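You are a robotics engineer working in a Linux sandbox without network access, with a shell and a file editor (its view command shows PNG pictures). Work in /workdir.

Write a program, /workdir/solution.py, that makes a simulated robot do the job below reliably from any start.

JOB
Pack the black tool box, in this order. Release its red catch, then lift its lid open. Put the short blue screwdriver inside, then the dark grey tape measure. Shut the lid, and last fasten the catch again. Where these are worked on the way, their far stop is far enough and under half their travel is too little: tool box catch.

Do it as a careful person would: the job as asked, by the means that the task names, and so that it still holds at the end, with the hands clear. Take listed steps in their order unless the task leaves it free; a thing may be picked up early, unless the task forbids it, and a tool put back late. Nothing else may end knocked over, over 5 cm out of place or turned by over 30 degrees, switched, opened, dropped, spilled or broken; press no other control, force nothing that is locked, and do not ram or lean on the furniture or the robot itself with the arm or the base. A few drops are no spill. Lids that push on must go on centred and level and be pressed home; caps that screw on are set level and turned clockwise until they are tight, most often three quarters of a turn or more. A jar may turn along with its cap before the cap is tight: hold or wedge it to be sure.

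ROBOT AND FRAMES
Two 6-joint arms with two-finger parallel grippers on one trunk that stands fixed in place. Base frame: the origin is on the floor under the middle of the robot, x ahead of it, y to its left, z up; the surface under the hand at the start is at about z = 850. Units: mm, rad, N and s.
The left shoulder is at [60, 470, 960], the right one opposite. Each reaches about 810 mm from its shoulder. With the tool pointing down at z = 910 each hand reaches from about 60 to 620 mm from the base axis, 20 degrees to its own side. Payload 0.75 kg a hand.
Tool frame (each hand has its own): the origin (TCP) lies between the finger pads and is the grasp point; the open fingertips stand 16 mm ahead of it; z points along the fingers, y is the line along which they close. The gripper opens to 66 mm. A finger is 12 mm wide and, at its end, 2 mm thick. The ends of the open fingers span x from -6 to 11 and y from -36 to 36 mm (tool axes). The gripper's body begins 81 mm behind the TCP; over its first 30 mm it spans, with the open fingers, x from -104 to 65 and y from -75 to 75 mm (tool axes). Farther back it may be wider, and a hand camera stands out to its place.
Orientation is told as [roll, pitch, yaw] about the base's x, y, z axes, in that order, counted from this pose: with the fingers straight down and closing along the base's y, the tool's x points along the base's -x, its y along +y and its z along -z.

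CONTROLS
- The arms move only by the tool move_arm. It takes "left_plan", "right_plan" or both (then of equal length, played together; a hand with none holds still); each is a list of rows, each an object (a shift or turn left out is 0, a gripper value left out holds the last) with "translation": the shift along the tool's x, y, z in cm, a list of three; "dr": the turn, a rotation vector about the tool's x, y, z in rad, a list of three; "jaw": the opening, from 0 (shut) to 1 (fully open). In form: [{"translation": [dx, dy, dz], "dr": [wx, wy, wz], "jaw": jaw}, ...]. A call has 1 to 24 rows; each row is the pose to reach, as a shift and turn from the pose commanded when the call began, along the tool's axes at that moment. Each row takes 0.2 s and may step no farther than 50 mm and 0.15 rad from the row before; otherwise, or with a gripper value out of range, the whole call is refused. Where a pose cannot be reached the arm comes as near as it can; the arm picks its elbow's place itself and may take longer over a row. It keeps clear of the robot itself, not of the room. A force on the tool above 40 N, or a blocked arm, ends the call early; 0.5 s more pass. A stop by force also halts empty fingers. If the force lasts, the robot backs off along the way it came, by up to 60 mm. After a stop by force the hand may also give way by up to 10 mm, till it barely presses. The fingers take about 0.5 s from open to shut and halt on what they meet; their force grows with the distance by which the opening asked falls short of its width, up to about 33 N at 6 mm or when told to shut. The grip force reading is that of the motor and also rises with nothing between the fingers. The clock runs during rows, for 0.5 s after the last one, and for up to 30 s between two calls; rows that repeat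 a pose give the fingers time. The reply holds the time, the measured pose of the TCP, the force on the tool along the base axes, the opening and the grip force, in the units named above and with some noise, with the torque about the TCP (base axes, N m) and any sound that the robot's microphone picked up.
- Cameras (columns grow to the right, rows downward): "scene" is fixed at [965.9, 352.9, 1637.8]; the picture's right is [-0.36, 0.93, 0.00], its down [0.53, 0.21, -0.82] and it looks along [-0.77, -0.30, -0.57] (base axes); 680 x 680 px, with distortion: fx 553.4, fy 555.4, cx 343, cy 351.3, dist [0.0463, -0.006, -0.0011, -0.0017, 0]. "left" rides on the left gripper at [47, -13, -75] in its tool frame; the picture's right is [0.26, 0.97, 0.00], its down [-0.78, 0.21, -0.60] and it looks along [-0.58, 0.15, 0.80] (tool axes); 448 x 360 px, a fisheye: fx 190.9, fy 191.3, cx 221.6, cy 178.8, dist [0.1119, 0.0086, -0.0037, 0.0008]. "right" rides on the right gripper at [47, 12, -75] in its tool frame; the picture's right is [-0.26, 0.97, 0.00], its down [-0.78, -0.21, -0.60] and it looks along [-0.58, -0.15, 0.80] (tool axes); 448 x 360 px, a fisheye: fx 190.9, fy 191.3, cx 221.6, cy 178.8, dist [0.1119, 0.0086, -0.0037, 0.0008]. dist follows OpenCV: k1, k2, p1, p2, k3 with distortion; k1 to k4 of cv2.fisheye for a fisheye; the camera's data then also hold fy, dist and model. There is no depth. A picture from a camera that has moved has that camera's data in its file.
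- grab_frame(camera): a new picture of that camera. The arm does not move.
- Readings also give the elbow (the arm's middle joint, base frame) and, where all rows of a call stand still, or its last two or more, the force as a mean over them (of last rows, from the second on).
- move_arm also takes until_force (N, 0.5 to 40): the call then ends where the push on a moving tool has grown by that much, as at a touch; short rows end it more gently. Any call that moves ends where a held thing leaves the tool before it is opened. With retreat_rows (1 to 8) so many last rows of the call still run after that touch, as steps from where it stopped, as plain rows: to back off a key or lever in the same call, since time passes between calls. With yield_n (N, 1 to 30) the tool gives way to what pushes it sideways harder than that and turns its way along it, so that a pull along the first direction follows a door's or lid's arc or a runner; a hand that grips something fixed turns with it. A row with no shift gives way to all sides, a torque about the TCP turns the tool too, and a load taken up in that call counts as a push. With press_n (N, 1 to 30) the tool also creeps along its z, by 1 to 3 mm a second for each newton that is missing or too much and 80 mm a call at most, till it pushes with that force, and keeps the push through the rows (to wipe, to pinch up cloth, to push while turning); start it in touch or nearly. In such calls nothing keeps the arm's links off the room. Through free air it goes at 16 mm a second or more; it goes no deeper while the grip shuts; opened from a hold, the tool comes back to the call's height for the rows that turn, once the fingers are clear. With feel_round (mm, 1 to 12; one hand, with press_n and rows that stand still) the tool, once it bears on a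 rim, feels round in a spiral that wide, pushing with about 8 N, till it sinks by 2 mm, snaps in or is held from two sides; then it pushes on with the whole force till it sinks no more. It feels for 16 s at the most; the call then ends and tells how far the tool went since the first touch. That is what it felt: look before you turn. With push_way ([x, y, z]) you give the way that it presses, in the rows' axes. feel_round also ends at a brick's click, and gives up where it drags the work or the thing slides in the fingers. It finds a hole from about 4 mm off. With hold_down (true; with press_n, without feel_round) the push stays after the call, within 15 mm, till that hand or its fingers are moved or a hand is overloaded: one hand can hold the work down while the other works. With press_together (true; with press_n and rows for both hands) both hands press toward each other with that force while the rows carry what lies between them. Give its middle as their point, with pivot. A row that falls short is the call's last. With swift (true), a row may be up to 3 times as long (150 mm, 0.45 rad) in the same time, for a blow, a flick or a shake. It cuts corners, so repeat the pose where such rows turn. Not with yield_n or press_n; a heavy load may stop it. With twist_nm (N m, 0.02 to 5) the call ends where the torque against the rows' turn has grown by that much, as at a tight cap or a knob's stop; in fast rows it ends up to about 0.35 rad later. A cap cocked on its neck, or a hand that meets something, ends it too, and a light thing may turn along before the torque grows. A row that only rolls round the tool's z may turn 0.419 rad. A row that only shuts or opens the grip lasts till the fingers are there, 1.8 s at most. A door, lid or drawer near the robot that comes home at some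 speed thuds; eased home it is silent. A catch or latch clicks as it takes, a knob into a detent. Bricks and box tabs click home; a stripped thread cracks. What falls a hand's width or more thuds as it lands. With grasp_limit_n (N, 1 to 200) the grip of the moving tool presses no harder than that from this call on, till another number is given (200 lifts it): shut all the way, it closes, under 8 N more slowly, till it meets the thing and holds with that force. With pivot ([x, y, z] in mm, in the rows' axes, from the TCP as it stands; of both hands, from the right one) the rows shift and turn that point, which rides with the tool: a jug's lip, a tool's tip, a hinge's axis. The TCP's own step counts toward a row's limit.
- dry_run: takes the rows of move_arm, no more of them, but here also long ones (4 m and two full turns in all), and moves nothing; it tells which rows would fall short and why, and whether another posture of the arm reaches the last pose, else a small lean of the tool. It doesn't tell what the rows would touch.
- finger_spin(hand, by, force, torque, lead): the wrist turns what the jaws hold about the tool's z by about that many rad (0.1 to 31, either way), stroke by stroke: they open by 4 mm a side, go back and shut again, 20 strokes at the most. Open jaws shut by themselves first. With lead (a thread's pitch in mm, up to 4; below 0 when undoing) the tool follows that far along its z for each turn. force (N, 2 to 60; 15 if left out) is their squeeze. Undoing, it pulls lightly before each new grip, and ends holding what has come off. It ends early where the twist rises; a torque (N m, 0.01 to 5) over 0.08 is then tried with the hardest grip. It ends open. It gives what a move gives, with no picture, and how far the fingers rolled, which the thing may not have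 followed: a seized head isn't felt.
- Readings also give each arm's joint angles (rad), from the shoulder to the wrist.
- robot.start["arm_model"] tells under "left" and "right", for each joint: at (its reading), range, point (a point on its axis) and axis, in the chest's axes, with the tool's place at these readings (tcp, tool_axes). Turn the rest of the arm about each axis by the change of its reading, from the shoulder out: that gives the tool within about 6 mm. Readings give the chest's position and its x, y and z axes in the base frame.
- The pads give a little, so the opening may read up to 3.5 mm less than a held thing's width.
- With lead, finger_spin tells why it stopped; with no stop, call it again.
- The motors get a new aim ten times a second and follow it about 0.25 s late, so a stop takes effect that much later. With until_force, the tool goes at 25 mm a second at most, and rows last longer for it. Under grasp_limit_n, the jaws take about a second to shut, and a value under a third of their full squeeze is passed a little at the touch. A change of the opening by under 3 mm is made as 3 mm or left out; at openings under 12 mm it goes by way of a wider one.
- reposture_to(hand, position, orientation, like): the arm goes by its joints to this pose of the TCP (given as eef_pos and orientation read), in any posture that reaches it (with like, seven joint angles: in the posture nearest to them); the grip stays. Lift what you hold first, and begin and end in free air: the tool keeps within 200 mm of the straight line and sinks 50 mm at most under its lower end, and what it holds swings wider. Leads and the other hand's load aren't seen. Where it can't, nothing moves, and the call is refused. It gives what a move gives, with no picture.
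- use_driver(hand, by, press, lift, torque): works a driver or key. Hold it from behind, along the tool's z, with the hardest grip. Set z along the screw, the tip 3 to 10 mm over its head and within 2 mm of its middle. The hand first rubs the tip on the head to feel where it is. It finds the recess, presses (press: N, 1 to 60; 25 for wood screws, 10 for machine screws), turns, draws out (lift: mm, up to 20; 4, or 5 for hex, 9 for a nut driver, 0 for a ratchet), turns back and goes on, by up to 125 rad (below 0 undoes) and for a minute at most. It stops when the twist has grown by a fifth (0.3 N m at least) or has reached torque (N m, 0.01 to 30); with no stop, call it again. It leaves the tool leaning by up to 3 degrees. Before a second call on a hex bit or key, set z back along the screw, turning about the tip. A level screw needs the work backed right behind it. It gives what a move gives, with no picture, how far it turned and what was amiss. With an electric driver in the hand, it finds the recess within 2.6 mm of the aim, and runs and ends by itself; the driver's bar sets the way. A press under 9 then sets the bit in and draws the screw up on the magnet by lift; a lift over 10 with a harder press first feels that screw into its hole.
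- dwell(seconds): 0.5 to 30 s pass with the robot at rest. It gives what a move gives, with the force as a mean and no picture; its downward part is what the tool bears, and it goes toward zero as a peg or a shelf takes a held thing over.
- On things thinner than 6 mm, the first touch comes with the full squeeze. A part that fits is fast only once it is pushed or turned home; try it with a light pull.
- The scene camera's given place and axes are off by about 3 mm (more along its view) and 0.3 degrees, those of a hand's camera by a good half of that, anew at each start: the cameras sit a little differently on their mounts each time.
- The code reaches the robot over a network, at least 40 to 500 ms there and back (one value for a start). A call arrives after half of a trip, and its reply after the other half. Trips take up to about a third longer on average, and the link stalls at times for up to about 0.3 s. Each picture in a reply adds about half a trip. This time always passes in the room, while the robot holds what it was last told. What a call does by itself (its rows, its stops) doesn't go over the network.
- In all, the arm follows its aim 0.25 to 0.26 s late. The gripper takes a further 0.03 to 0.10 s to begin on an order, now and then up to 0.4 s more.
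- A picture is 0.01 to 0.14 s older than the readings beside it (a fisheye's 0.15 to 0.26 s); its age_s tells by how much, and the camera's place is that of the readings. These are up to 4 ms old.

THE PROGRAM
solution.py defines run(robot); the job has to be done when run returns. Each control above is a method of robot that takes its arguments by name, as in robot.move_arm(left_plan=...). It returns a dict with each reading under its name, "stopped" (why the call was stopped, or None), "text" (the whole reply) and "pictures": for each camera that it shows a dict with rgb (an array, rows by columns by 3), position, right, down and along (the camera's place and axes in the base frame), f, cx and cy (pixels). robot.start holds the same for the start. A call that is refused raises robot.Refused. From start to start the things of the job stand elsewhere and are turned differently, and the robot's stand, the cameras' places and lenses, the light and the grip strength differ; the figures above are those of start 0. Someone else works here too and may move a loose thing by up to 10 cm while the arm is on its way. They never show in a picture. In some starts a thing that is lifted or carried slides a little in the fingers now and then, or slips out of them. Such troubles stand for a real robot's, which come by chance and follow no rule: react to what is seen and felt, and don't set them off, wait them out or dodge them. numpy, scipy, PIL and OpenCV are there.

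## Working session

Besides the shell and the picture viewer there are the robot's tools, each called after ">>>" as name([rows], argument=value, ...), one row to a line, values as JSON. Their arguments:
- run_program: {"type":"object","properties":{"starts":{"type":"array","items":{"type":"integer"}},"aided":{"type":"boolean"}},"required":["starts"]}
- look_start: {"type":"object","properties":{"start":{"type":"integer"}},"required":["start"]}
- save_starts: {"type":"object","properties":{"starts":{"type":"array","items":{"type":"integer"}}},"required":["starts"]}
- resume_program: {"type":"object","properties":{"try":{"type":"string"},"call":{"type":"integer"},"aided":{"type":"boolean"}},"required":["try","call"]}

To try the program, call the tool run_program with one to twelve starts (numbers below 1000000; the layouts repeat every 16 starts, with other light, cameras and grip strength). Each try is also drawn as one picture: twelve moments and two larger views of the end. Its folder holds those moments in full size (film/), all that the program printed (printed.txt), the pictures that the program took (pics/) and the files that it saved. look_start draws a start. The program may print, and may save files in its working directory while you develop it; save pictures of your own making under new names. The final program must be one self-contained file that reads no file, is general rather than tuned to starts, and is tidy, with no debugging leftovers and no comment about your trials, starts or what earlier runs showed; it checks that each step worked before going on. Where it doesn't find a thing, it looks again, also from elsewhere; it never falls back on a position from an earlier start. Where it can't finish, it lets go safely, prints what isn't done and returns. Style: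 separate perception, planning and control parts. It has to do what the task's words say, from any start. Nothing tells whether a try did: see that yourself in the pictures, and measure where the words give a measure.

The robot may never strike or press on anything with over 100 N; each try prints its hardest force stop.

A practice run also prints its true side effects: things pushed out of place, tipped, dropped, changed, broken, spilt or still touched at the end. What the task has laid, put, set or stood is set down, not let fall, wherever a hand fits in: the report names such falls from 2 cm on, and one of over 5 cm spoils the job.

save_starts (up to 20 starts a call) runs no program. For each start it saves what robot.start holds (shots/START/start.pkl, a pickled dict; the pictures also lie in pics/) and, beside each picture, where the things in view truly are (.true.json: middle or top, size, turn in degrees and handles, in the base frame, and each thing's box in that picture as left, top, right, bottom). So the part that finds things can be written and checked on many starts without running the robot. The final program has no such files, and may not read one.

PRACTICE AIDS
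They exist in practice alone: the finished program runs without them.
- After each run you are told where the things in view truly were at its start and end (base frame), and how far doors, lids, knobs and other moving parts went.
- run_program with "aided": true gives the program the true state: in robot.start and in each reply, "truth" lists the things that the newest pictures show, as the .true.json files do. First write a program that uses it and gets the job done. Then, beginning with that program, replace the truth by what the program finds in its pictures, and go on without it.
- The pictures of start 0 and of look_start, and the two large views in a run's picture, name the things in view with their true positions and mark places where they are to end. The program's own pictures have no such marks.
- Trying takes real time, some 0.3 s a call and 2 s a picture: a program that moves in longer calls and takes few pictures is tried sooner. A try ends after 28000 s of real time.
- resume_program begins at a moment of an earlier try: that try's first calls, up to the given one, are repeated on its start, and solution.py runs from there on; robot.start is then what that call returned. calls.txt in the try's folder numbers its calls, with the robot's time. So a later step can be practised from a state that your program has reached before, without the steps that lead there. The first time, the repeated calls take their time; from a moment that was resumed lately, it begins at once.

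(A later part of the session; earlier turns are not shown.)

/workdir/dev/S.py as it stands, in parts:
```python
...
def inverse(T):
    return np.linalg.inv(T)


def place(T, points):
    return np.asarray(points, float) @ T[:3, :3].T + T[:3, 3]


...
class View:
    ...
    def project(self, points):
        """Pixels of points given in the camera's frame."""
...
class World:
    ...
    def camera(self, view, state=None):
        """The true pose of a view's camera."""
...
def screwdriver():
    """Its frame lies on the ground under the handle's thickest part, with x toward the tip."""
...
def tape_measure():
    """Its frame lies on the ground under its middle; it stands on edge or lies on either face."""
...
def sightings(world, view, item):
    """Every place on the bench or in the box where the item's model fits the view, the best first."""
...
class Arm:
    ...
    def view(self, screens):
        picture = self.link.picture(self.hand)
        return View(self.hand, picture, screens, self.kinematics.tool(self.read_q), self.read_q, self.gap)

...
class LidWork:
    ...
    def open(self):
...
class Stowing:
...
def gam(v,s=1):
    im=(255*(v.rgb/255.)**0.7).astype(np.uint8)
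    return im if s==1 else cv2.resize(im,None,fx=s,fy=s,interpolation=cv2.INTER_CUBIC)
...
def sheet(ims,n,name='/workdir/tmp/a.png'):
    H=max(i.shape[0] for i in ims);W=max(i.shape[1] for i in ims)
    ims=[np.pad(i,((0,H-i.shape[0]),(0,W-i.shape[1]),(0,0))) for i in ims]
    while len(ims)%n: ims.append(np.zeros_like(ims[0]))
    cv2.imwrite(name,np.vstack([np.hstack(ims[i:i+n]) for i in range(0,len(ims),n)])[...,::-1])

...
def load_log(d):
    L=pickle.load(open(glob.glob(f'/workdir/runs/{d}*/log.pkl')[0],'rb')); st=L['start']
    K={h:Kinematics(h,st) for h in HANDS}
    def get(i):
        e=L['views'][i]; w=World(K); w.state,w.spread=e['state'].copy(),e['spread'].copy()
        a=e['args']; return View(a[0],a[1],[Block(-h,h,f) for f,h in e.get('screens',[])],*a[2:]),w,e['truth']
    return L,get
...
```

```bash
cd /workdir/dev && cat devutil.py dbg.py tl.py hd.py it.py hl.py f1.py f2.py
```

```text
import pickle, time, glob, json, sys
np.set_printoptions(suppress=True,linewidth=200)
deg=np.degrees
def truth_box(truth):
    t={x['name']:x for x in truth}
    c=np.array(t['tool box catch']['pivot']);l=np.array(t['tool box lid']['pivot'])
    u=c-l;u[2]=0;u/=np.linalg.norm(u);o=(c+l)/2+2*u
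    return np.array([o[0],o[1],850,np.arctan2(u[1],u[0])])
def thing(truth,n):
    for x in truth or []:
        if x['name']==n: return x
    return {}
def read_tool(r,h): return pose(Rotation.from_euler('xyz',r[h+'_orientation']).as_matrix()@np.diag([-1.,1,-1]), r[h+'_eef_pos'])
def gam(v,s=1):
    im=(255*(v.rgb/255.)**0.7).astype(np.uint8)
    return im if s==1 else cv2.resize(im,None,fx=s,fy=s,interpolation=cv2.INTER_CUBIC)
def drawfit(w,v,state=None,s=1):
    state=w.state if state is None else state
    im=gam(v,s); m,p,n,(o,wt)=w._measure(v,state,4,True)
    hit=(wt*np.exp(-.5*o**2)).max(1) if len(p) else []
    for a,h in zip(p,hit): cv2.circle(im,tuple(np.round((a+.5)*s-.5).astype(int)),1,(0,255,0) if h>.15 else (255,0,0),-1)
    return im
def sheet(ims,n,name='/workdir/tmp/a.png'):
    H=max(i.shape[0] for i in ims);W=max(i.shape[1] for i in ims)
    ims=[np.pad(i,((0,H-i.shape[0]),(0,W-i.shape[1]),(0,0))) for i in ims]
    while len(ims)%n: ims.append(np.zeros_like(ims[0]))
    cv2.imwrite(name,np.vstack([np.hstack(ims[i:i+n]) for i in range(0,len(ims),n)])[...,::-1])

LOG={'views':[],'calls':[]}
def note(*a):
    with open('notes.txt','a') as f: print(*a,file=f)
def tnow(reply,name):
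    return thing(reply.get('truth'),name).get('now')
def instrument():
    call0=Link.call
    def call(self,name,**kw):
        r=call0(self,name,**kw)
        h='left' if 'left_plan' in kw else 'right'
        LOG['calls'].append((name,kw,{k:v for k,v in r.items() if k!='pictures'}))
        self.n=getattr(self,'n',0)+1
        snd=[l for l in r['text'].split('\n') if 'sound' in l.lower() or 'heard' in l.lower() or 'microph' in l.lower()]
        note(f"  c{self.n} {name} {h[0]} rows{len(kw.get(h+'_plan',[]))} t{r['clock']:.0f} pos{np.round(r[h+'_eef_pos']).tolist()} F{np.round(r[h+'_ft_force']).tolist()} gap{r[h+'_finger_gap']} g{r[h+'_grip_force']} stop={r['stopped']}",'OOR' if 'out of reach' in r['text'] else '',snd or '',tnow(r,'tool box catch'),tnow(r,'tool box lid'))
        return r
    Link.call=call
    pic0=Link.picture
    def picture(self,c):
        self.n=getattr(self,'n',0)+1
        r=self.robot.grab_frame(camera=c); self.truth=r.get('truth')
        LOG['truth']=self.truth
        return r['pictures'][c]
    Link.picture=picture
    init0=View.__init__
    def init(self,name,picture,screens=(),tool=None,q=None,gap=None):
        init0(self,name,picture,screens,tool,q,gap)
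        w=LOG.get('world')
        LOG['views'].append(dict(args=(name,picture,tool,q,gap),screens=[(b.frame,b.half) for b in screens],truth=LOG.get('truth'),state=None if w is None else w.state.copy(),spread=None if w is None else w.spread.copy()))
        note(f"  view {len(LOG['views'])-1} {name}")
    View.__init__=init
    winit=World.__init__
    def wi(self,k):
        winit(self,k); LOG['world']=self
    World.__init__=wi
    fit0=World.accept
def save_log(robot):
    pickle.dump(dict(views=LOG['views'],calls=LOG['calls'],start={k:v for k,v in robot.start.items()}),open('log.pkl','wb'))
def load_log(d):
    L=pickle.load(open(glob.glob(f'/workdir/runs/{d}*/log.pkl')[0],'rb')); st=L['start']
    K={h:Kinematics(h,st) for h in HANDS}
    def get(i):
        e=L['views'][i]; w=World(K); w.state,w.spread=e['state'].copy(),e['spread'].copy()
        a=e['args']; return View(a[0],a[1],[Block(-h,h,f) for f,h in e.get('screens',[])],*a[2:]),w,e['truth']
    return L,get
def guarded(fn):
    def run(robot):
        instrument()
        try: fn(robot)
        except Exception:
            import traceback; traceback.print_exc(limit=-4,file=sys.stdout)
        save_log(robot)
    return run
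from S import *
def wrap(cls,name,post=None):
    f=getattr(cls,name)
    def g(self,*a,**k):
        note(f'> {name}',*[x if isinstance(x,str) else (round(float(deg(x))) if isinstance(x,float) else getattr(x,'name','')) for x in a])
        r=f(self,*a,**k)
        if post: post(self,r,*a)
        return r
    setattr(cls,name,g)
def T(n): return thing(LOG.get('truth'),n)
for n in ('open','shut','_take_edge','_take_handle','_swing_edge','_lower_handle','_confirm'): wrap(LidWork,n)
wrap(LidWork,'_raise_handle',lambda s,r,*a: note('  lid est',deg(s.world.lid).round(1)))
wrap(CatchWork,'_push'); wrap(CatchWork,'_measure',lambda s,r,*a: note('  CATCH est',deg(s.world.catch).round(1),'true',T('tool box catch').get('now')))
for n in ('stow','_pick','_put','_find','_lower','_release'): wrap(Stowing,n)
wrap(Stowing,'_choose_grip',lambda s,r,*a: note('  grip',r and (r[0],r[1].pick[:3,2:].T.round(2).tolist())))
wrap(Rig,'find_box')
_fit=World.fit
def fit(self,views,with_tab=True,tries=4000):
    f=_fit(self,views,with_tab,tries)
    if tries==4000:
        tb=truth_box(LOG['truth']) if T('tool box catch') and T('tool box lid') else None
        note('  FIT',f and np.round([f.share,f.score,f.surprise],2).tolist(),f and deg(f.state[4:6]).round(1).tolist(),'err',f and tb is not None and np.r_[f.state[:2]-tb[:2],deg((f.state[3]-tb[3]+np.pi)%(2*np.pi)-np.pi)].round(1).tolist())
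    return f
World.fit=fit
_sightings=sightings
def sightings(world,view,item):
    r=_sightings(world,view,item); x=T('stubby screwdriver' if item.name[0]=='s' else 'tape measure')
    note('  SEE',item.name[:4],x.get('handles',[x.get('centre')])[0],x.get('yaw'),x.get('tilt'),[(s.frame[:2,3].round().tolist(),round(deg(np.arctan2(s.frame[1,0],s.frame[0,0]))),int(s.shape.width),round(float(s.quality),2),round(float(s.visible),2)) for s in r[:3]])
    return r
run=guarded(run)
from S import *
import re
def timeline(d,thr=3.5):
    L=pickle.load(open(glob.glob(f'/workdir/runs/{d}/log.pkl')[0],'rb'))
    calls=iter(L['calls']); step=''; last=None; print('==',d)
    for l in open(f'/workdir/runs/{d}/notes.txt'):
        l=l.rstrip()
        if l.startswith('>'): step=l[2:]
        elif l.startswith('  view'): view=l.split()[1]
        elif l.startswith('  FIT'):
            m=re.match(r'  FIT \[([\d.]+), ([\d.]+), ([\d.]+)\]',l)
            if not m or float(m[1])<0.7 or float(m[3])>4: print('   ',step,'view',view,l)
        elif re.match(r'  c\d',l):
            r=next(calls)[2]; t=r.get('truth'); msg=''
            if t and thing(t,'tool box catch') and thing(t,'tool box lid'):
                b=truth_box(t)
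                if last is not None:
                    dd=b-last; dd[3]=deg((dd[3]+np.pi)%(2*np.pi)-np.pi)
                    if np.hypot(dd[0],dd[1])+2*abs(dd[3])>thr: msg=f'BOX {dd[0]:.0f},{dd[1]:.0f},{dd[3]:.1f}'
                last=b
            if r['stopped']: msg+=' STOP'
            if 'OOR' in l: msg+=' OOR'
            if "['" in l: msg+=' '+l[l.index("['"):l.index("']")][-40:]
            w=l.split()
            if msg: print('   ',step,w[0],w[2],w[3],msg,'lid',w[-1])
if __name__=='__main__':
    for d in sys.argv[1:]:
        for p in sorted(glob.glob('/workdir/runs/'+d)): timeline(p.split('/')[-1])
from S import *
d,a,b=sys.argv[1],int(sys.argv[2]),int(sys.argv[3])
L=pickle.load(open(f'/workdir/runs/{d}/log.pkl','rb'))
ls=[l for l in open(f'/workdir/runs/{d}/notes.txt') if l.startswith('  c')]
for l,(n,kw,r) in zip(ls,L['calls']):
    c=int(l.split()[0][1:])
    if a<=c<=b:
        h='left' if 'left_plan' in kw else 'right'; t=r['truth']; lid=thing(t,'tool box lid'); bx=thing(t,'tool box')
        T=read_tool(r,h); row=kw[h+'_plan'][-1]
        print(c,h[0],'cmd',(T[:3,:3]@np.array(row['translation'])*10).round(0),'pos',np.round(r[h+'_eef_pos']),'z',T[:3,2].round(2),'F',np.round(r[h+'_ft_force']),'gap',r[h+'_finger_gap'],'| handle',lid.get('handles'),lid.get('now'),'box',bx.get('centre'),bx.get('tilt'), 'q',deg(r[h+'_joint angles']).round()[[1,3,5]])
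from S import *
d,a,b,n=sys.argv[1],int(sys.argv[2]),int(sys.argv[3]),sys.argv[4]
n={'s':'stubby screwdriver','t':'tape measure'}[n]
L=pickle.load(open(f'/workdir/runs/{d}/log.pkl','rb'))
ls=[l for l in open(f'/workdir/runs/{d}/notes.txt') if l.startswith('  c')]
for l,(_,kw,r) in zip(ls,L['calls']):
    c=int(l.split()[0][1:])
    if a<=c<=b:
        h='left' if 'left_plan' in kw else 'right'; t=r['truth']; x=thing(t,n); T=read_tool(r,h)
        p=x.get('handles',[x.get('centre')])[0]
        print(c,h[0],'pos',np.round(r[h+'_eef_pos']),'z',T[:3,2].round(2),'F',np.round(r[h+'_ft_force']),'gap',r[h+'_finger_gap'],'|',p,x.get('yaw'),x.get('tilt'),x.get('foot_top_z'),'in tool',p and place(inverse(T),p).round(),'box',thing(t,'tool box').get('centre'))
from S import *
for d in sorted(glob.glob('/workdir/runs/%s/log.pkl'%sys.argv[1])):
    L=pickle.load(open(d,'rb')); K={h:Kinematics(h,L['start']) for h in HANDS}
    ls=[l for l in open(d.replace('log.pkl','notes.txt')) if l.startswith('  c') or l.startswith('>')]
    calls=iter(L['calls']); prev=L['start']; first=False; n=0
    for l in ls:
        if l[0]=='>': first='_swing_handle' in l; continue
        _,kw,r=next(calls); h='left' if 'left_plan' in kw else 'right'
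        if first and abs(tnow(prev,'tool box lid') or 0)<1:
            k=K[h]; q0=k.read(prev); q1=k.read(r); T0=k.tool(q0); row=kw[h+'_plan'][-1]
            T1=T0@pose(Rotation.from_rotvec(row['dr']).as_matrix(),np.array(row['translation'])*10)
            b0,b1=truth_box(prev['truth']),truth_box(r['truth'])
            print(d.split('/')[-2][4:],h[0],'q',deg(q0[[1,2,4]]).round(),'cmd dq',deg(k.posture(T1)-q0)[[0,1,2,4]].round(1),'act',deg(q1-q0)[[0,1,2,4]].round(1),'cmd',(T1-T0)[:3,3].round(),'act',(k.tool(q1)-T0)[:3,3].round(),'lid',tnow(r,'tool box lid'),'box',(b1-b0)[:2].round(),'F',round(np.linalg.norm(r[h+'_ft_force'])),'S' if r['stopped'] else '')
        first=False; prev=r
from S import *
import collections
class Fake:
    def __init__(s,st): s.start=st
def setup(s):
    st=pickle.load(open(f'/workdir/shots/{s}/start.pkl','rb'))
    t=json.load(open(f'/workdir/shots/{s}/pics/000_scene.true.json'))['things']
    rig=Rig(Fake(st)); rig.world.state[:4]=truth_box(t); rig.world.state[4:6]=LID_STOP,CATCH_STOP; rig.box_found=True
    return rig,t
def parked(rig):
    r=dict(rig.link.reply)
    for h in HANDS:
        k=rig.arms[h].kinematics; a=np.zeros(7); a[k.MOVING]=rad([0,-17,83,0,114,0])*k.signs; r[h+'_joint angles']=a
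    rig.link.reply=r
if __name__=='__main__':
  rng=np.random.default_rng(1); res=collections.Counter()
  for s in range(int(sys.argv[1]),16,2):
    rig,t=setup(s); parked(rig); S=Stowing(rig)
    for item,n in ((screwdriver(),'stubby screwdriver'),(tape_measure(),'tape measure')):
        x=thing(t,n); c=np.array(x.get('handles',[x['centre']])[0])
        for k in range(9):
            d=np.zeros(2) if k==0 else unit(rng.normal(size=2))*rng.uniform(50,100)
            yaw=rad(x['yaw'])+(rng.uniform(-1,1) if k else 0)
            F=ground_frame(*(c[:2]+d),yaw); sh=item.shapes[0]
            gapb=box_block(0,120,rig.world.box()).distance(place(F,shape_points(sh))).min()
            if gapb<5 or F[0,3]<230: continue
            t0=time.time()
            try:
                h,g=S._choose_grip(item,Sighting(F,sh,1,1)); r=(h,round(float(g.cost),1),round(float(S._pick_stroke(h,Sighting(F,sh,1,1),g).cost),1))
            except Trouble as e: r='FAIL'
            res[r=='FAIL']+=1
            if r=="FAIL" or r[1]+r[2]>3.5: print(s,n[:4],k,F[:2,3].round(),round(deg(yaw)),'gap',round(gapb),r,round(time.time()-t0,1),flush=True)
  print(res)
from f1 import *
for s in range(int(sys.argv[1]),16,2):
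  rig,t=setup(s); parked(rig); rig.world.state[4]=0; b0=rig.world.state[:4].copy()
  for d in ((0,0,0,0),(15,0,0,rad(3)),(15,0,0,rad(-3)),(30,0,0,0)) if b0[0]>400 else ((0,0,0,0),):
    rig.world.state[:4]=b0+d; box=rig.world.box(); fx=[MAST,BENCH_THINGS,*BACK_CORNERS]; out=[]
    for h in HANDS:
        a=rig.planners[h].stroke(handle_stations(box,h,(0,HANDOVER),fx),HANDLE_GAP); b=rig.planners[other(h)].stroke(fork_stations(box,other(h),(HANDOVER,LID_STOP),fx),FORK_GAP)
        out.append(f"{h[0]}: lift {a.cost:.1f} el {a.postures is not None and deg(a.postures[:,2].min()).round()} fork {b.cost:.1f} el {b.postures is not None and deg(b.postures[:,2].min()).round()}")
    print(s,rig.world.state[:2].round(),round(deg(rig.world.state[3])),' | '.join(out),flush=True)
```

```bash
cd /workdir/dev && python tl.py '011_start*' 2>&1 | head -120; ls ../runs | tail -20
```

```text
== 011_start34
    _take_handle right c93 r rows4 BOX -3,-3,-0.6 lid 23.5
    _take_handle right c94 l rows7 BOX -4,22,-5.1 lid 21.5
    _lower_handle right c95 r rows14 BOX 1,6,-1.5 STOP lid 15.7
    _lower_handle right c96 r rows5 BOX -3,-5,0.3 lid 13.9
    _confirm right view 24   FIT [0.38, 19.48, 1.06] [0.0, 69.7] err [11.9, -17.3, 7.7]
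    _confirm right view 24   FIT [0.36, 18.1, 1.71] [0.0, 69.7] err [9.7, -18.6, 2.8]
    _confirm right c102 l rows8 BOX 12,35,-3.6 lid 7.8
    _confirm right c103 l rows17 BOX -11,16,3.3 ['heard: thud lid -0.0
== 011_start38
    _put view 21   FIT [0.56, 18.74, 2.08] [105.0, 66.7] err [6.2, -4.6, -0.7]
    _put view 21   FIT [0.53, 18.39, 1.53] [105.0, 66.6] err [5.6, -2.9, -0.3]
    _take_handle right c128 l rows7 BOX -7,28,-6.2 lid 20.2
    _lower_handle right c129 r rows16 BOX -2,4,-1.1 STOP lid 15.9
    _lower_handle right c130 r rows8 BOX -4,-5,0.0 lid 14.7
    _confirm right view 36   FIT [0.35, 20.73, 2.59] [0.0, 64.7] err [17.3, -21.6, 7.1]
    _confirm right view 36   FIT [0.41, 22.94, 1.45] [0.0, 64.7] err [23.7, -19.7, 7.2]
    _confirm right c135 l rows18 BOX -16,31,3.4 ['heard: thud lid -0.0
    _push c159 l rows2 BOX 0,-3,0.6 lid -0.0
== 011_start43
    _put c59 l rows13  STOP ['heard: thud, thud lid 105.0
    _release c60 l rows4  ['heard: thud lid 105.0
== 011_start52
    _take_handle right c102 r rows4 BOX -4,-3,-0.6 lid 27.8
    _lower_handle right c104 r rows16 BOX 3,1,-0.6 ['heard: thud lid -0.0
    _push c119 l rows2 BOX 1,-3,0.6 lid -0.0
== 011_start55
    _lower_handle right c87 r rows16  ['heard: thud lid -0.0
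== 011_start56
    _put view 21   FIT [0.68, 26.12, 1.74] [105.0, 70.1] err [1.3, -2.5, -0.2]
    _take_handle left c94 r rows7 BOX -9,-27,7.6 lid 18.2
    _lower_handle left c95 l rows15 BOX -0,-4,0.5 STOP lid 13.8
    _lower_handle left c96 l rows5 BOX -2,4,-0.3 lid 12.4
    _lower_handle left c98 l rows4  OOR lid 12.5
    _confirm left view 25   FIT [0.44, 23.33, 2.96] [0.0, 70.0] err [15.2, 10.5, -8.0]
    _confirm left view 25   FIT [0.43, 24.0, 1.46] [0.0, 70.0] err [15.3, 9.2, -7.9]
    _confirm left c103 r rows8 BOX 9,-45,4.5 lid 7.4
    _confirm left c104 r rows18 BOX -15,-28,-3.4 ['heard: thud lid -0.0
    _push c126 l rows13 BOX 1,-5,0.8 lid -0.0
== 011_start57
    _take_handle left c89 r rows7 BOX -6,-22,6.4 lid 18.3
    _lower_handle left c90 l rows17 BOX -1,-7,1.4 STOP lid 15.0
    _lower_handle left c91 l rows15 BOX -2,6,-0.6 STOP lid 15.3
    _confirm left view 25   FIT [0.37, 20.52, 2.5] [0.0, 69.4] err [14.4, 10.6, -9.4]
    _confirm left view 25   FIT [0.45, 23.02, 1.98] [0.0, 69.3] err [21.2, 7.2, -10.2]
    _confirm left c98 r rows8 BOX 8,-33,3.9 lid 7.9
    _confirm left c99 r rows18 BOX -18,-17,-4.5 ['heard: thud lid -0.0
    _push c121 l rows13 BOX 1,-3,0.8 lid -0.0
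== 011_start58
    _take_handle left c97 r rows7 BOX -4,-26,7.9 lid 18.3
    _lower_handle left c98 l rows14 BOX -1,-4,0.8 lid 12.9
    _lower_handle left c100 l rows4 BOX 2,-6,1.2 OOR lid 14.0
    _confirm left view 25   FIT [0.42, 20.85, 4.09] [0.0, 69.3] err [7.5, 18.6, -9.7]
    _confirm left view 25   FIT [0.4, 19.85, 1.98] [0.0, 69.2] err [9.6, 17.4, -9.6]
    _confirm left c104 r rows19 BOX -4,-48,-0.6 ['heard: thud lid -0.0
    _push c126 l rows13 BOX 2,-3,0.6 lid -0.0
010_start33
010_start34
010_start36
010_start37
010_start38
010_start39
010_start40
010_start41
010_start42
010_start43
010_start45
010_start47
011_start34
011_start38
011_start43
011_start52
011_start55
011_start56
011_start57
011_start58
```

```bash
cd /workdir/dev && python hd.py 011_start56 84 104; python hd.py 011_start55 78 90; cat fr.py rim.py
```

```text
84 r cmd [-182.   98. -212.] pos [ 513. -232. 1063.] z [0.19 0.86 0.47] F [3. 0. 5.] gap 55.9 | handle [[577.0, 0.0, 1053.0]] 105.0 box [387.0, 13.0, 912.0] 0 q [ 32. 103.  96.]
86 r cmd [ 9. 53. 57.] pos [ 525. -178. 1098.] z [0.19 0.86 0.47] F [-1. -2. -9.] gap 55.9 | handle [[577.0, 0.0, 1053.0]] 105.0 box [387.0, 13.0, 912.0] 0 q [31. 96. 88.]
87 r cmd [-75.   4. -64.] pos [ 429. -170. 1100.] z [-0.15  0.88  0.45] F [ 8.  4. -7.] gap 56.0 | handle [[489.0, 6.0, 1092.0]] 58.7 box [388.0, 13.0, 912.0] 0 q [ 27. 103. 101.]
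88 r cmd [-23.   1. -90.] pos [ 355. -166. 1042.] z [-0.39  0.89  0.23] F [ 14.   4. -12.] gap 56.6 | handle [[411.0, 12.0, 1065.0]] 19.3 box [388.0, 13.0, 912.0] 0 q [ 25. 110. 103.]
89 l cmd [432.   0.   9.] pos [ 407.   68. 1101.] z [ 0.19 -0.64 -0.74] F [-12.  12.  -5.] gap 40.1 | handle [[411.0, 12.0, 1065.0]] 19.2 box [388.0, 13.0, 912.0] 0 q [10. 78. 56.]
91 l cmd [ -1. -33. -39.] pos [ 411.   33. 1063.] z [ 0.09 -0.64 -0.76] F [-10.  11.  -4.] gap 40.1 | handle [[411.0, 12.0, 1065.0]] 19.3 box [388.0, 13.0, 912.0] 0 q [19. 73. 58.]
92 l cmd [-0.  0. -0.] pos [ 412.   33. 1063.] z [ 0.09 -0.64 -0.76] F [-9. 11. -0.] gap 11.8 | handle [[410.0, 12.0, 1065.0]] 19.1 box [387.0, 13.0, 912.0] 0 q [19. 73. 58.]
93 l cmd [ 1. -0. 15.] pos [ 412.   33. 1064.] z [ 0.08 -0.63 -0.78] F [-16.  16. -13.] gap 11.8 | handle [[411.0, 12.0, 1066.0]] 19.6 box [387.0, 13.0, 912.0] 0 q [20. 70. 61.]
94 r cmd [ 31. -59. -24.] pos [ 375. -212. 1034.] z [-0.4   0.89  0.23] F [-11.  18.   5.] gap 55.5 | handle [[400.0, -11.0, 1064.0]] 18.2 box [379.0, -12.0, 912.0] 0 q [ 27. 107. 108.]
95 l cmd [-32.   3. -28.] pos [ 390.   26. 1054.] z [ 0.09 -0.67 -0.74] F [-12.   8.  -3.] gap 12.3 | handle [[392.0, -15.0, 1057.0]] 13.8 box [378.0, -16.0, 912.0] 0 q [16. 80. 52.]
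96 l cmd [-8. 11.  2.] pos [ 386.   29. 1052.] z [ 0.1  -0.67 -0.74] F [ 21. -26.   6.] gap 12.5 | handle [[388.0, -12.0, 1055.0]] 12.4 box [376.0, -13.0, 912.0] 0 q [15. 81. 51.]
97 l cmd [ -0.  -0. -10.] pos [ 385.   30. 1051.] z [ 0.11 -0.67 -0.73] F [ 18. -23.  11.] gap 12.5 | handle [[387.0, -12.0, 1054.0]] 11.7 box [376.0, -13.0, 912.0] 0 q [15. 83. 50.]
98 l cmd [-0.  0. -0.] pos [ 386.   29. 1052.] z [ 0.11 -0.68 -0.72] F [ 3. -2.  2.] gap 40.3 | handle [[388.0, -12.0, 1055.0]] 12.5 box [376.0, -13.0, 912.0] 0 q [15. 83. 50.]
99 l cmd [-6. 49. 48.] pos [ 378.   81. 1085.] z [ 0.1  -0.67 -0.74] F [ 14. -13.   3.] gap 40.3 | handle [[389.0, -12.0, 1055.0]] 12.6 box [376.0, -13.0, 912.0] 0 q [ 7. 87. 56.]
101 l cmd [227.  66. 332.] pos [ 302.  475. 1178.] z [-0.03  0.02 -1.  ] F [ 3. -1. -8.] gap 40.3 | handle [[389.0, -12.0, 1056.0]] 12.6 box [376.0, -13.0, 912.0] 0 q [-17.  85. 114.]
102 r cmd [0. 0. 0.] pos [ 370. -212. 1022.] z [-0.43  0.88  0.2 ] F [-4.  3. -3.] gap 56.8 | handle [[389.0, -12.0, 1056.0]] 12.6 box [376.0, -13.0, 912.0] 0 q [ 28. 107. 108.]
103 r cmd [ 25. -49. -22.] pos [ 392. -258. 1008.] z [-0.46  0.87  0.19] F [-16.   9.   6.] gap 55.3 | handle [[390.0, -57.0, 1047.0]] 7.4 box [385.0, -58.0, 912.0] 0 q [ 32. 102. 114.]
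104 r cmd [-246.  116.   88.] pos [ 303. -461. 1182.] z [ 0.02 -0.01 -1.  ] F [ 1.  1. -8.] gap 57.6 | handle [[367.0, -86.0, 1034.0]] -0.0 box [371.0, -86.0, 912.0] 0 q [-18.  85. 112.]
78 l cmd [ 24. -58.  31.] pos [ 475.  101. 1106.] z [ 0.31 -0.89  0.33] F [-14.  10.   1.] gap 56.6 | handle [[553.0, -76.0, 1053.0]] 105.0 box [368.0, -119.0, 912.0] 0 q [ 21. 106.  69.]
79 l cmd [-87. -15. -59.] pos [ 378.   75. 1106.] z [ 0.08 -0.95  0.3 ] F [ 13. -10.  -6.] gap 56.6 | handle [[468.0, -96.0, 1092.0]] 59.3 box [368.0, -119.0, 912.0] 0 q [ 15. 115.  74.]
80 l cmd [ -15.   -4. -101.] pos [ 303.   59. 1048.] z [-0.07 -0.99  0.15] F [ 4. -2.  1.] gap 56.9 | handle [[393.0, -113.0, 1067.0]] 20.7 box [368.0, -119.0, 912.0] 0 q [ 14. 123.  74.]
81 r cmd [ 325.   23. -103.] pos [ 404. -160. 1109.] z [-0.04  0.52 -0.85] F [-8. -7. -4.] gap 39.8 | handle [[392.0, -114.0, 1066.0]] 20.0 box [368.0, -119.0, 912.0] 0 q [10. 73. 83.]
83 r cmd [ -5.  21. -46.] pos [ 401. -139. 1068.] z [-0.03  0.53 -0.85] F [2. 0. 6.] gap 39.8 | handle [[391.0, -114.0, 1066.0]] 19.7 box [368.0, -119.0, 912.0] 0 q [10. 81. 73.]
84 r cmd [-0.  0.  0.] pos [ 400. -138. 1066.] z [-0.04  0.53 -0.85] F [-2. -3.  6.] gap 11.3 | handle [[393.0, -113.0, 1066.0]] 19.9 box [369.0, -119.0, 912.0] 0 q [11. 81. 74.]
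85 r cmd [ 1.  0. 15.] pos [ 399. -138. 1067.] z [-0.05  0.51 -0.86] F [-16.  -9. -17.] gap 11.7 | handle [[392.0, -113.0, 1066.0]] 19.9 box [369.0, -119.0, 912.0] 0 q [11. 79. 76.]
86 l cmd [ 4. 66. -1.] pos [ 308.  122. 1038.] z [-0.07 -0.98  0.16] F [11. -9. -7.] gap 56.6 | handle [[393.0, -113.0, 1066.0]] 19.9 box [369.0, -119.0, 912.0] 0 q [ 11. 131.  82.]
87 r cmd [-31.  -8. -31.] pos [ 372. -145. 1031.] z [-0.03  0.52 -0.85] F [18. 13. -1.] gap 9.4 | handle [[365.0, -120.0, 1034.0]] -0.0 box [369.0, -119.0, 912.0] 0 q [ 6. 93. 66.]
88 r cmd [ -0.  -0. -10.] pos [ 372. -145. 1031.] z [-0.01  0.53 -0.85] F [16. 10.  4.] gap 9.4 | handle [[365.0, -120.0, 1034.0]] -0.0 box [369.0, -119.0, 912.0] 0 q [ 6. 95. 64.]
89 r cmd [-0. -0. -0.] pos [ 372. -144. 1031.] z [-0.01  0.54 -0.84] F [12.  8.  2.] gap 40.2 | handle [[365.0, -120.0, 1034.0]] -0.0 box [369.0, -119.0, 912.0] 0 q [ 6. 95. 64.]
90 r cmd [  2. -38.  64.] pos [ 369. -182. 1089.] z [-0.02  0.54 -0.84] F [-1.  1. -9.] gap 40.2 | handle [[365.0, -120.0, 1034.0]] -0.0 box [369.0, -119.0, 912.0] 0 q [ 0. 90. 75.]
from S import *
rows=[]
def jac(k,q):
    T=k.tool(q); D=k.tool(q+1e-5*np.eye(6))
    return np.vstack([((D[:,:3,3]-T[:3,3])/1e-5/1000).T,(rotvec(D[:,:3,:3]@T[:3,:3].T)/1e-5).T])
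for p in sorted(glob.glob('/workdir/runs/010_*/log.pkl')):
    L=pickle.load(open(p,'rb')); K={h:Kinematics(h,L['start']) for h in HANDS}; taus={h:[] for h in HANDS}
    for n,kw,r in L['calls']:
        h='left' if 'left_plan' in kw else 'right'
        if len(kw[h+'_plan'])<11 or r['stopped']: continue
        q=K[h].read(r); w=np.r_[r[h+'_ft_force'],r[h+'_moment']]
        taus[h].append(jac(K[h],q).T@w); rows.append((deg(q[2]),np.linalg.norm(w[:3]),deg(q[4]),K[h].links(q)[1][:2]-K[h].shoulder[:2]))
    print(p.split('/')[-2],[np.percentile(np.abs(taus[h]),75,axis=0).round(2).tolist() for h in HANDS])
print(K['left'].lengths)
e=np.array([r[0] for r in rows]);F=np.array([r[1] for r in rows])
for a in range(30,150,10):
    m=(e>=a)&(e<a+10)
    if m.any(): print(a,m.sum(),np.percentile(F[m],[50,90,100]).round())
from S import *
def state_at(d,c):
    # world state of the first view after call c
    v=None; seen=False
    for l in open(f'/workdir/runs/{d}/notes.txt'):
        if l.startswith(f'  c{c} '): seen=True
        if seen and l.startswith('  view'): return int(l.split()[1])
for d,c in (('010_start34',87),('010_start42',94)):
    L,get=load_log(d); ls=[int(l.split()[0][1:]) for l in open(f'/workdir/runs/{d}/notes.txt') if l.startswith('  c')]
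    _,kw,r=L['calls'][ls.index(c)]; h='left'
    v,w,_=get(state_at(d,c)); k=w.kinematics[h]; T=k.tool(k.read(r)+w.offsets(h))
    tb=truth_box(r['truth']); B=pose(turn(Z,tb[3]),tb[:3]); print(d,'est',w.state[:4].round(2),'true',tb.round(2)); 
    for BB in (B,w.box()):
        print('tool in box',(inverse(BB)@T)[:3].round(2).tolist())
        print('rim corners in tool',place(inverse(T)@BB,[[x,y,120] for x in (-97,97) for y in (-197,197)]).round().tolist())
    print(deg(w.offsets(h)).round(1))
    if d.endswith('34'): ims=[gam(v,1.5)]
    else: ims.append(gam(v,1.5))
sheet(ims,2)
```

```bash
cd /workdir/dev && grep -v '^  c[0-9]' ../runs/011_start43/notes.txt | grep -v 'FIT\|view' | awk '!/\[\]$/' | cut -c1-220 | head -70; cat ../runs/011_start43/printed.txt | head; grep -h SEE ../runs/01[01]_*/notes.txt | grep -v '\[\]$' | grep -v None | python -c "
import sys,re,ast
import numpy as np
T=[];F=[]
for l in sys.stdin:
    m=re.match(r'  SEE (\w+) (\[.*?\]) (\S+) (\S+) (\[.*\])',l)
    if not m: continue
    p=ast.literal_eval(m[2])
    for s in ast.literal_eval(m[5]):
        d=np.hypot(s[0][0]-p[0],s[0][1]-p[1])
        (T if d<35 else F).append((m[1],s[2],s[3],s[4]))
import collections
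for n in ('scre','tape'):
    print(n,'true',sorted((t[2],t[1]) for t in T if t[0]==n)[:25]); print(n,'false',sorted(((t[2],t[3],t[1]) for t in F if t[0]==n),reverse=True)[:20])
"
```

```text
> find_box 
> _measure
  CATCH est 0.0 true 0.0
> _push 70
> _measure left
  CATCH est 70.0 true 70.0
> open
> _take_handle right 25
> _raise_handle right 
  lid est 25.3
> _take_edge left 105
> _swing_edge left 
> _confirm left 105
> open
> stow screwdriver
> _find screwdriver
  SEE scre [435.0, 272.0, 866.0] -23.0 0 [([425.0, 268.0], -22, 33, 0.64, 1.0), ([426.0, 268.0], -25, 33, 0.63, 1.0)]
> _choose_grip screwdriver 
  grip ('left', [[0.34, 0.0, -0.94], [-1.5, 0.0, 20.63]])
> _pick screwdriver  left 
  SEE scre [435.0, 272.0, 866.0] -23.0 0 [([424.0, 270.0], -22, 33, 0.62, 1.0), ([439.0, 263.0], 160, 33, 0.48, 1.0)]
  SEE scre [435.0, 272.0, 866.0] -23.0 0 [([424.0, 270.0], -22, 33, 0.61, 1.0), ([439.0, 264.0], 162, 33, 0.53, 1.0)]
> _put 
> _release  
> _find screwdriver left 
> find_box 
> open
> stow screwdriver
> _find screwdriver
  SEE scre [65.0, 432.0, 16.0] -58.0 154 [([326.0, 7.0], 177, 33, 0.46, 0.49)]
> _choose_grip screwdriver 
  grip ('left', [[-0.34, 0.38, -0.86], [4.03, -4.5, 26.61]])
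> _pick screwdriver  left 
> _find screwdriver left 
  SEE scre [65.0, 432.0, 16.0] -58.0 154 [([326.0, -0.0], 172, 33, 0.37, 0.55)]
> _choose_grip screwdriver 
  grip ('left', [[-0.34, 0.38, -0.86], [4.03, -4.5, 26.61]])
> _pick screwdriver  left 
> _find screwdriver left 
  SEE scre [65.0, 432.0, 16.0] -58.0 154 [([327.0, 5.0], 172, 33, 0.36, 0.56)]
> _choose_grip screwdriver 
  grip ('left', [[-0.34, 0.38, -0.86], [4.03, -4.5, 26.61]])
> _pick screwdriver  left 
> _find screwdriver left 
  SEE scre [65.0, 432.0, 16.0] -58.0 154 [([325.0, 7.0], 172, 33, 0.35, 0.6)]
> _choose_grip screwdriver 
  grip ('left', [[-0.34, 0.38, -0.86], [4.03, -4.5, 26.61]])
> _pick screwdriver  left 
> _find screwdriver left 
  SEE scre [65.0, 432.0, 16.0] -58.0 154 [([326.0, 3.0], 172, 33, 0.38, 0.56)]
> _choose_grip screwdriver 
  grip ('left', [[-0.34, 0.38, -0.86], [4.03, -4.5, 26.61]])
> _pick screwdriver  left 
> _find screwdriver left 
  SEE scre [65.0, 432.0, 16.0] -58.0 154 [([326.0, 3.0], 172, 33, 0.35, 0.53)]
> _choose_grip screwdriver 
  grip ('left', [[-0.34, 0.38, -0.86], [4.03, -4.5, 26.61]])
> _pick screwdriver  left 
> _find screwdriver left 
  SEE scre [65.0, 432.0, 16.0] -58.0 154 [([325.0, 6.0], 170, 33, 0.37, 0.57)]
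> _choose_grip screwdriver 
  grip ('left', [[-0.34, 0.38, -0.86], [4.03, -4.5, 26.61]])
> _pick screwdriver  left 
> _find screwdriver left 
  SEE scre [65.0, 432.0, 16.0] -58.0 154 [([326.0, 0.0], 170, 33, 0.39, 0.55)]
> _choose_grip screwdriver 
  grip ('left', [[-0.34, 0.38, -0.86], [4.03, -4.5, 26.61]])
> _pick screwdriver  left 
> _find screwdriver left 
  SEE scre [65.0, 432.0, 16.0] -58.0 154 [([326.0, 0.0], 171, 33, 0.37, 0.57)]
While trying to put the screwdriver in: the screwdriver can't be found.
While trying to put the screwdriver in: the screwdriver doesn't stay in the hand.
While trying to put the screwdriver in: the screwdriver doesn't stay in the hand.
While trying to put the screwdriver in: the screwdriver can't be found.
Not done: put the screwdriver in, put the tape measure in, shut the lid, fasten the catch.
scre true [(0.31, 33), (0.35, 33), (0.42, 33), (0.42, 33), (0.44, 33), (0.44, 33), (0.45, 33), (0.45, 33), (0.47, 33), (0.48, 33), (0.48, 33), (0.48, 33), (0.49, 33), (0.49, 33), (0.49, 33), (0.5, 33), (0.5, 33), (0.51, 33), (0.52, 33), (0.52, 33), (0.53, 33), (0.53, 33), (0.53, 33), (0.53, 33), (0.53, 33)]
scre false [(0.65, 0.59, 33), (0.49, 0.53, 33), (0.46, 0.57, 33), (0.46, 0.49, 33), (0.44, 0.49, 33), (0.42, 0.52, 33), (0.41, 0.57, 33), (0.41, 0.53, 33), (0.4, 0.49, 33), (0.39, 0.55, 33), (0.39, 0.54, 33), (0.38, 0.56, 33), (0.37, 0.57, 33), (0.37, 0.57, 33), (0.37, 0.55, 33), (0.36, 0.56, 33), (0.36, 0.54, 33), (0.35, 0.6, 33), (0.35, 0.55, 33), (0.35, 0.53, 33)]
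tape true [(0.4, 32), (0.46, 32), (0.47, 32), (0.48, 32), (0.51, 32), (0.53, 32), (0.53, 32), (0.54, 32), (0.54, 32), (0.55, 32), (0.55, 32), (0.57, 32), (0.58, 32), (0.58, 32), (0.58, 32), (0.59, 32), (0.59, 32), (0.59, 32), (0.6, 32), (0.6, 32), (0.6, 32), (0.6, 32), (0.6, 32), (0.6, 32), (0.6, 32)]
tape false [(0.43, 0.8, 61), (0.31, 0.56, 61)]
```

View /workdir/start0/pics/000_scene.png

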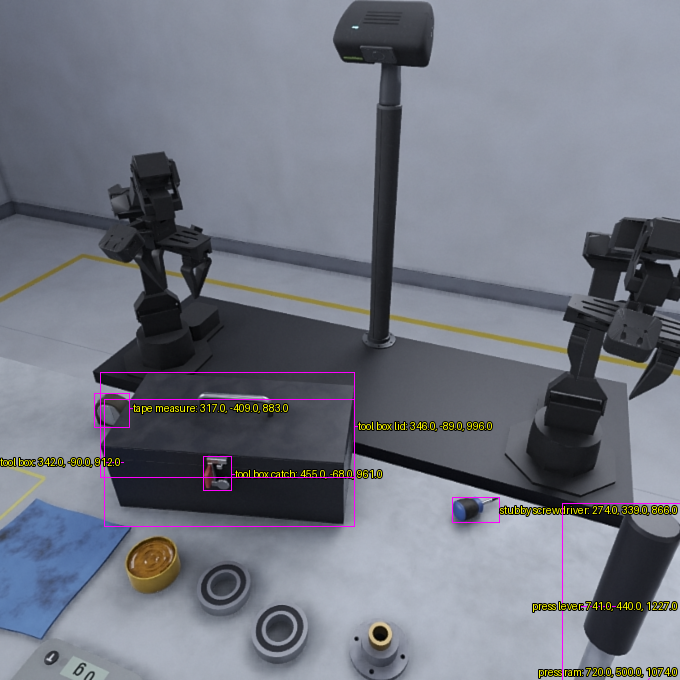

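```bash
cd /workdir/dev && cat > fs.py <<'E'
from S import *
import re,ast
rows=[]
for p in sorted(glob.glob('/workdir/runs/%s/notes.txt'%sys.argv[1])):
    v=None
    for l in open(p):
        if l.startswith('  view'): v=int(l.split()[1])
        m=re.match(r'  SEE (\w+) (\[.*?\]) (\S+) (\S+) (\[.+\])',l)
        if not m: continue
        t=ast.literal_eval(m[2]); s=ast.literal_eval(m[5])[0]
        d=np.hypot(s[0][0]-t[0],s[0][1]-t[1])
        rows.append((d<35,m[1],s[3],s[4],s[2],p.split('/')[-2],v,s[0]))
for n in ('scre','tape'):
    print(n,'true',sum(r[0] for r in rows if r[1]==n))
    for r in sorted((r for r in rows if r[0] and r[1]==n),key=lambda r:r[2]*r[3])[:8]: print('  ',r[2:])
    print(n,'false')
    for r in sorted((r for r in rows if not r[0] and r[1]==n),key=lambda r:-r[2]*r[3])[:6]: print('  ',r[2:])
E
python fs.py '01[01]_*'
```

```text
scre true 81
   (0.69, 0.62, 33, '010_start37', 30, [297.0, 246.0])
   (0.44, 1.0, 33, '010_start45', 15, [337.0, 4.0])
   (0.68, 0.65, 33, '010_start37', 29, [296.0, 247.0])
   (0.45, 1.0, 33, '011_start34', 12, [443.0, 397.0])
   (0.49, 1.0, 33, '010_start38', 12, [438.0, 328.0])
   (0.49, 1.0, 33, '011_start34', 16, [463.0, 29.0])
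   (0.53, 0.93, 33, '011_start56', 17, [400.0, 97.0])
   (0.53, 0.94, 33, '010_start40', 15, [399.0, 69.0])
scre false
   (0.65, 0.59, 33, '011_start43', 379, [310.0, 197.0])
   (0.46, 0.57, 33, '011_start43', 256, [326.0, 0.0])
   (0.49, 0.53, 33, '011_start43', 205, [325.0, 4.0])
   (0.41, 0.57, 33, '011_start43', 360, [325.0, 1.0])
   (0.46, 0.49, 33, '011_start43', 50, [326.0, 7.0])
   (0.42, 0.52, 33, '011_start43', 324, [327.0, 2.0])
tape true 78
   (0.4, 1.0, 32, '010_start47', 19, [351.0, -40.0])
   (0.62, 0.65, 32, '010_start36', 19, [367.0, -132.0])
   (0.46, 1.0, 32, '010_start42', 28, [376.0, -295.0])
   (0.47, 1.0, 32, '011_start58', 18, [384.0, -289.0])
   (0.48, 1.0, 32, '011_start56', 20, [276.0, -244.0])
   (0.51, 1.0, 32, '011_start52', 22, [297.0, -137.0])
   (0.53, 1.0, 32, '010_start42', 27, [384.0, -289.0])
   (0.53, 1.0, 32, '010_start47', 18, [312.0, -285.0])
tape false
```

```bash
cd /workdir/dev && cat > sv.py <<'E'
from S import *
# usage: sv.py run:view[:s|t] ...   draws views with sightings
ims=[]
for a in sys.argv[1:]:
    d,i,*n=a.split(':'); L,get=load_log(d); v,w,t=get(int(i)); s=1.3
    im=gam(v,s) if v.name!='scene' else gam(v,0.85)
    s=im.shape[1]/v.rgb.shape[1]
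    if n:
        item=screwdriver() if n[0]=='s' else tape_measure()
        for sg in sightings(w,v,item)[:1]:
            print(a,sg.frame[:2,3].round(),round(sg.quality,2),round(sg.visible,2),sg.shape.width)
            for part in sg.shape.parts:
                p=v.project(place(inverse(w.camera(v))@sg.frame,part.points))
                cv2.polylines(im,[cv2.convexHull(np.round(p*s).astype(np.int32))],True,(255,255,0),1)
    ims.append(im)
sheet(ims,min(3,len(ims)))
E
python sv.py 011_start43:379:s 011_start43:256:s 010_start37:30:s 010_start45:15:s 011_start34:12:s 010_start47:19:t
```

```text
011_start43:379:s [310. 197.] 0.65 0.59 33.0
011_start43:256:s [326.   0.] 0.46 0.57 33.0
010_start37:30:s [297. 246.] 0.69 0.62 33.0
010_start45:15:s [337.   4.] 0.44 1.0 33.0
011_start34:12:s [443. 397.] 0.45 1.0 33.0
010_start47:19:t [351. -40.] 0.4 1.0 32.0
```

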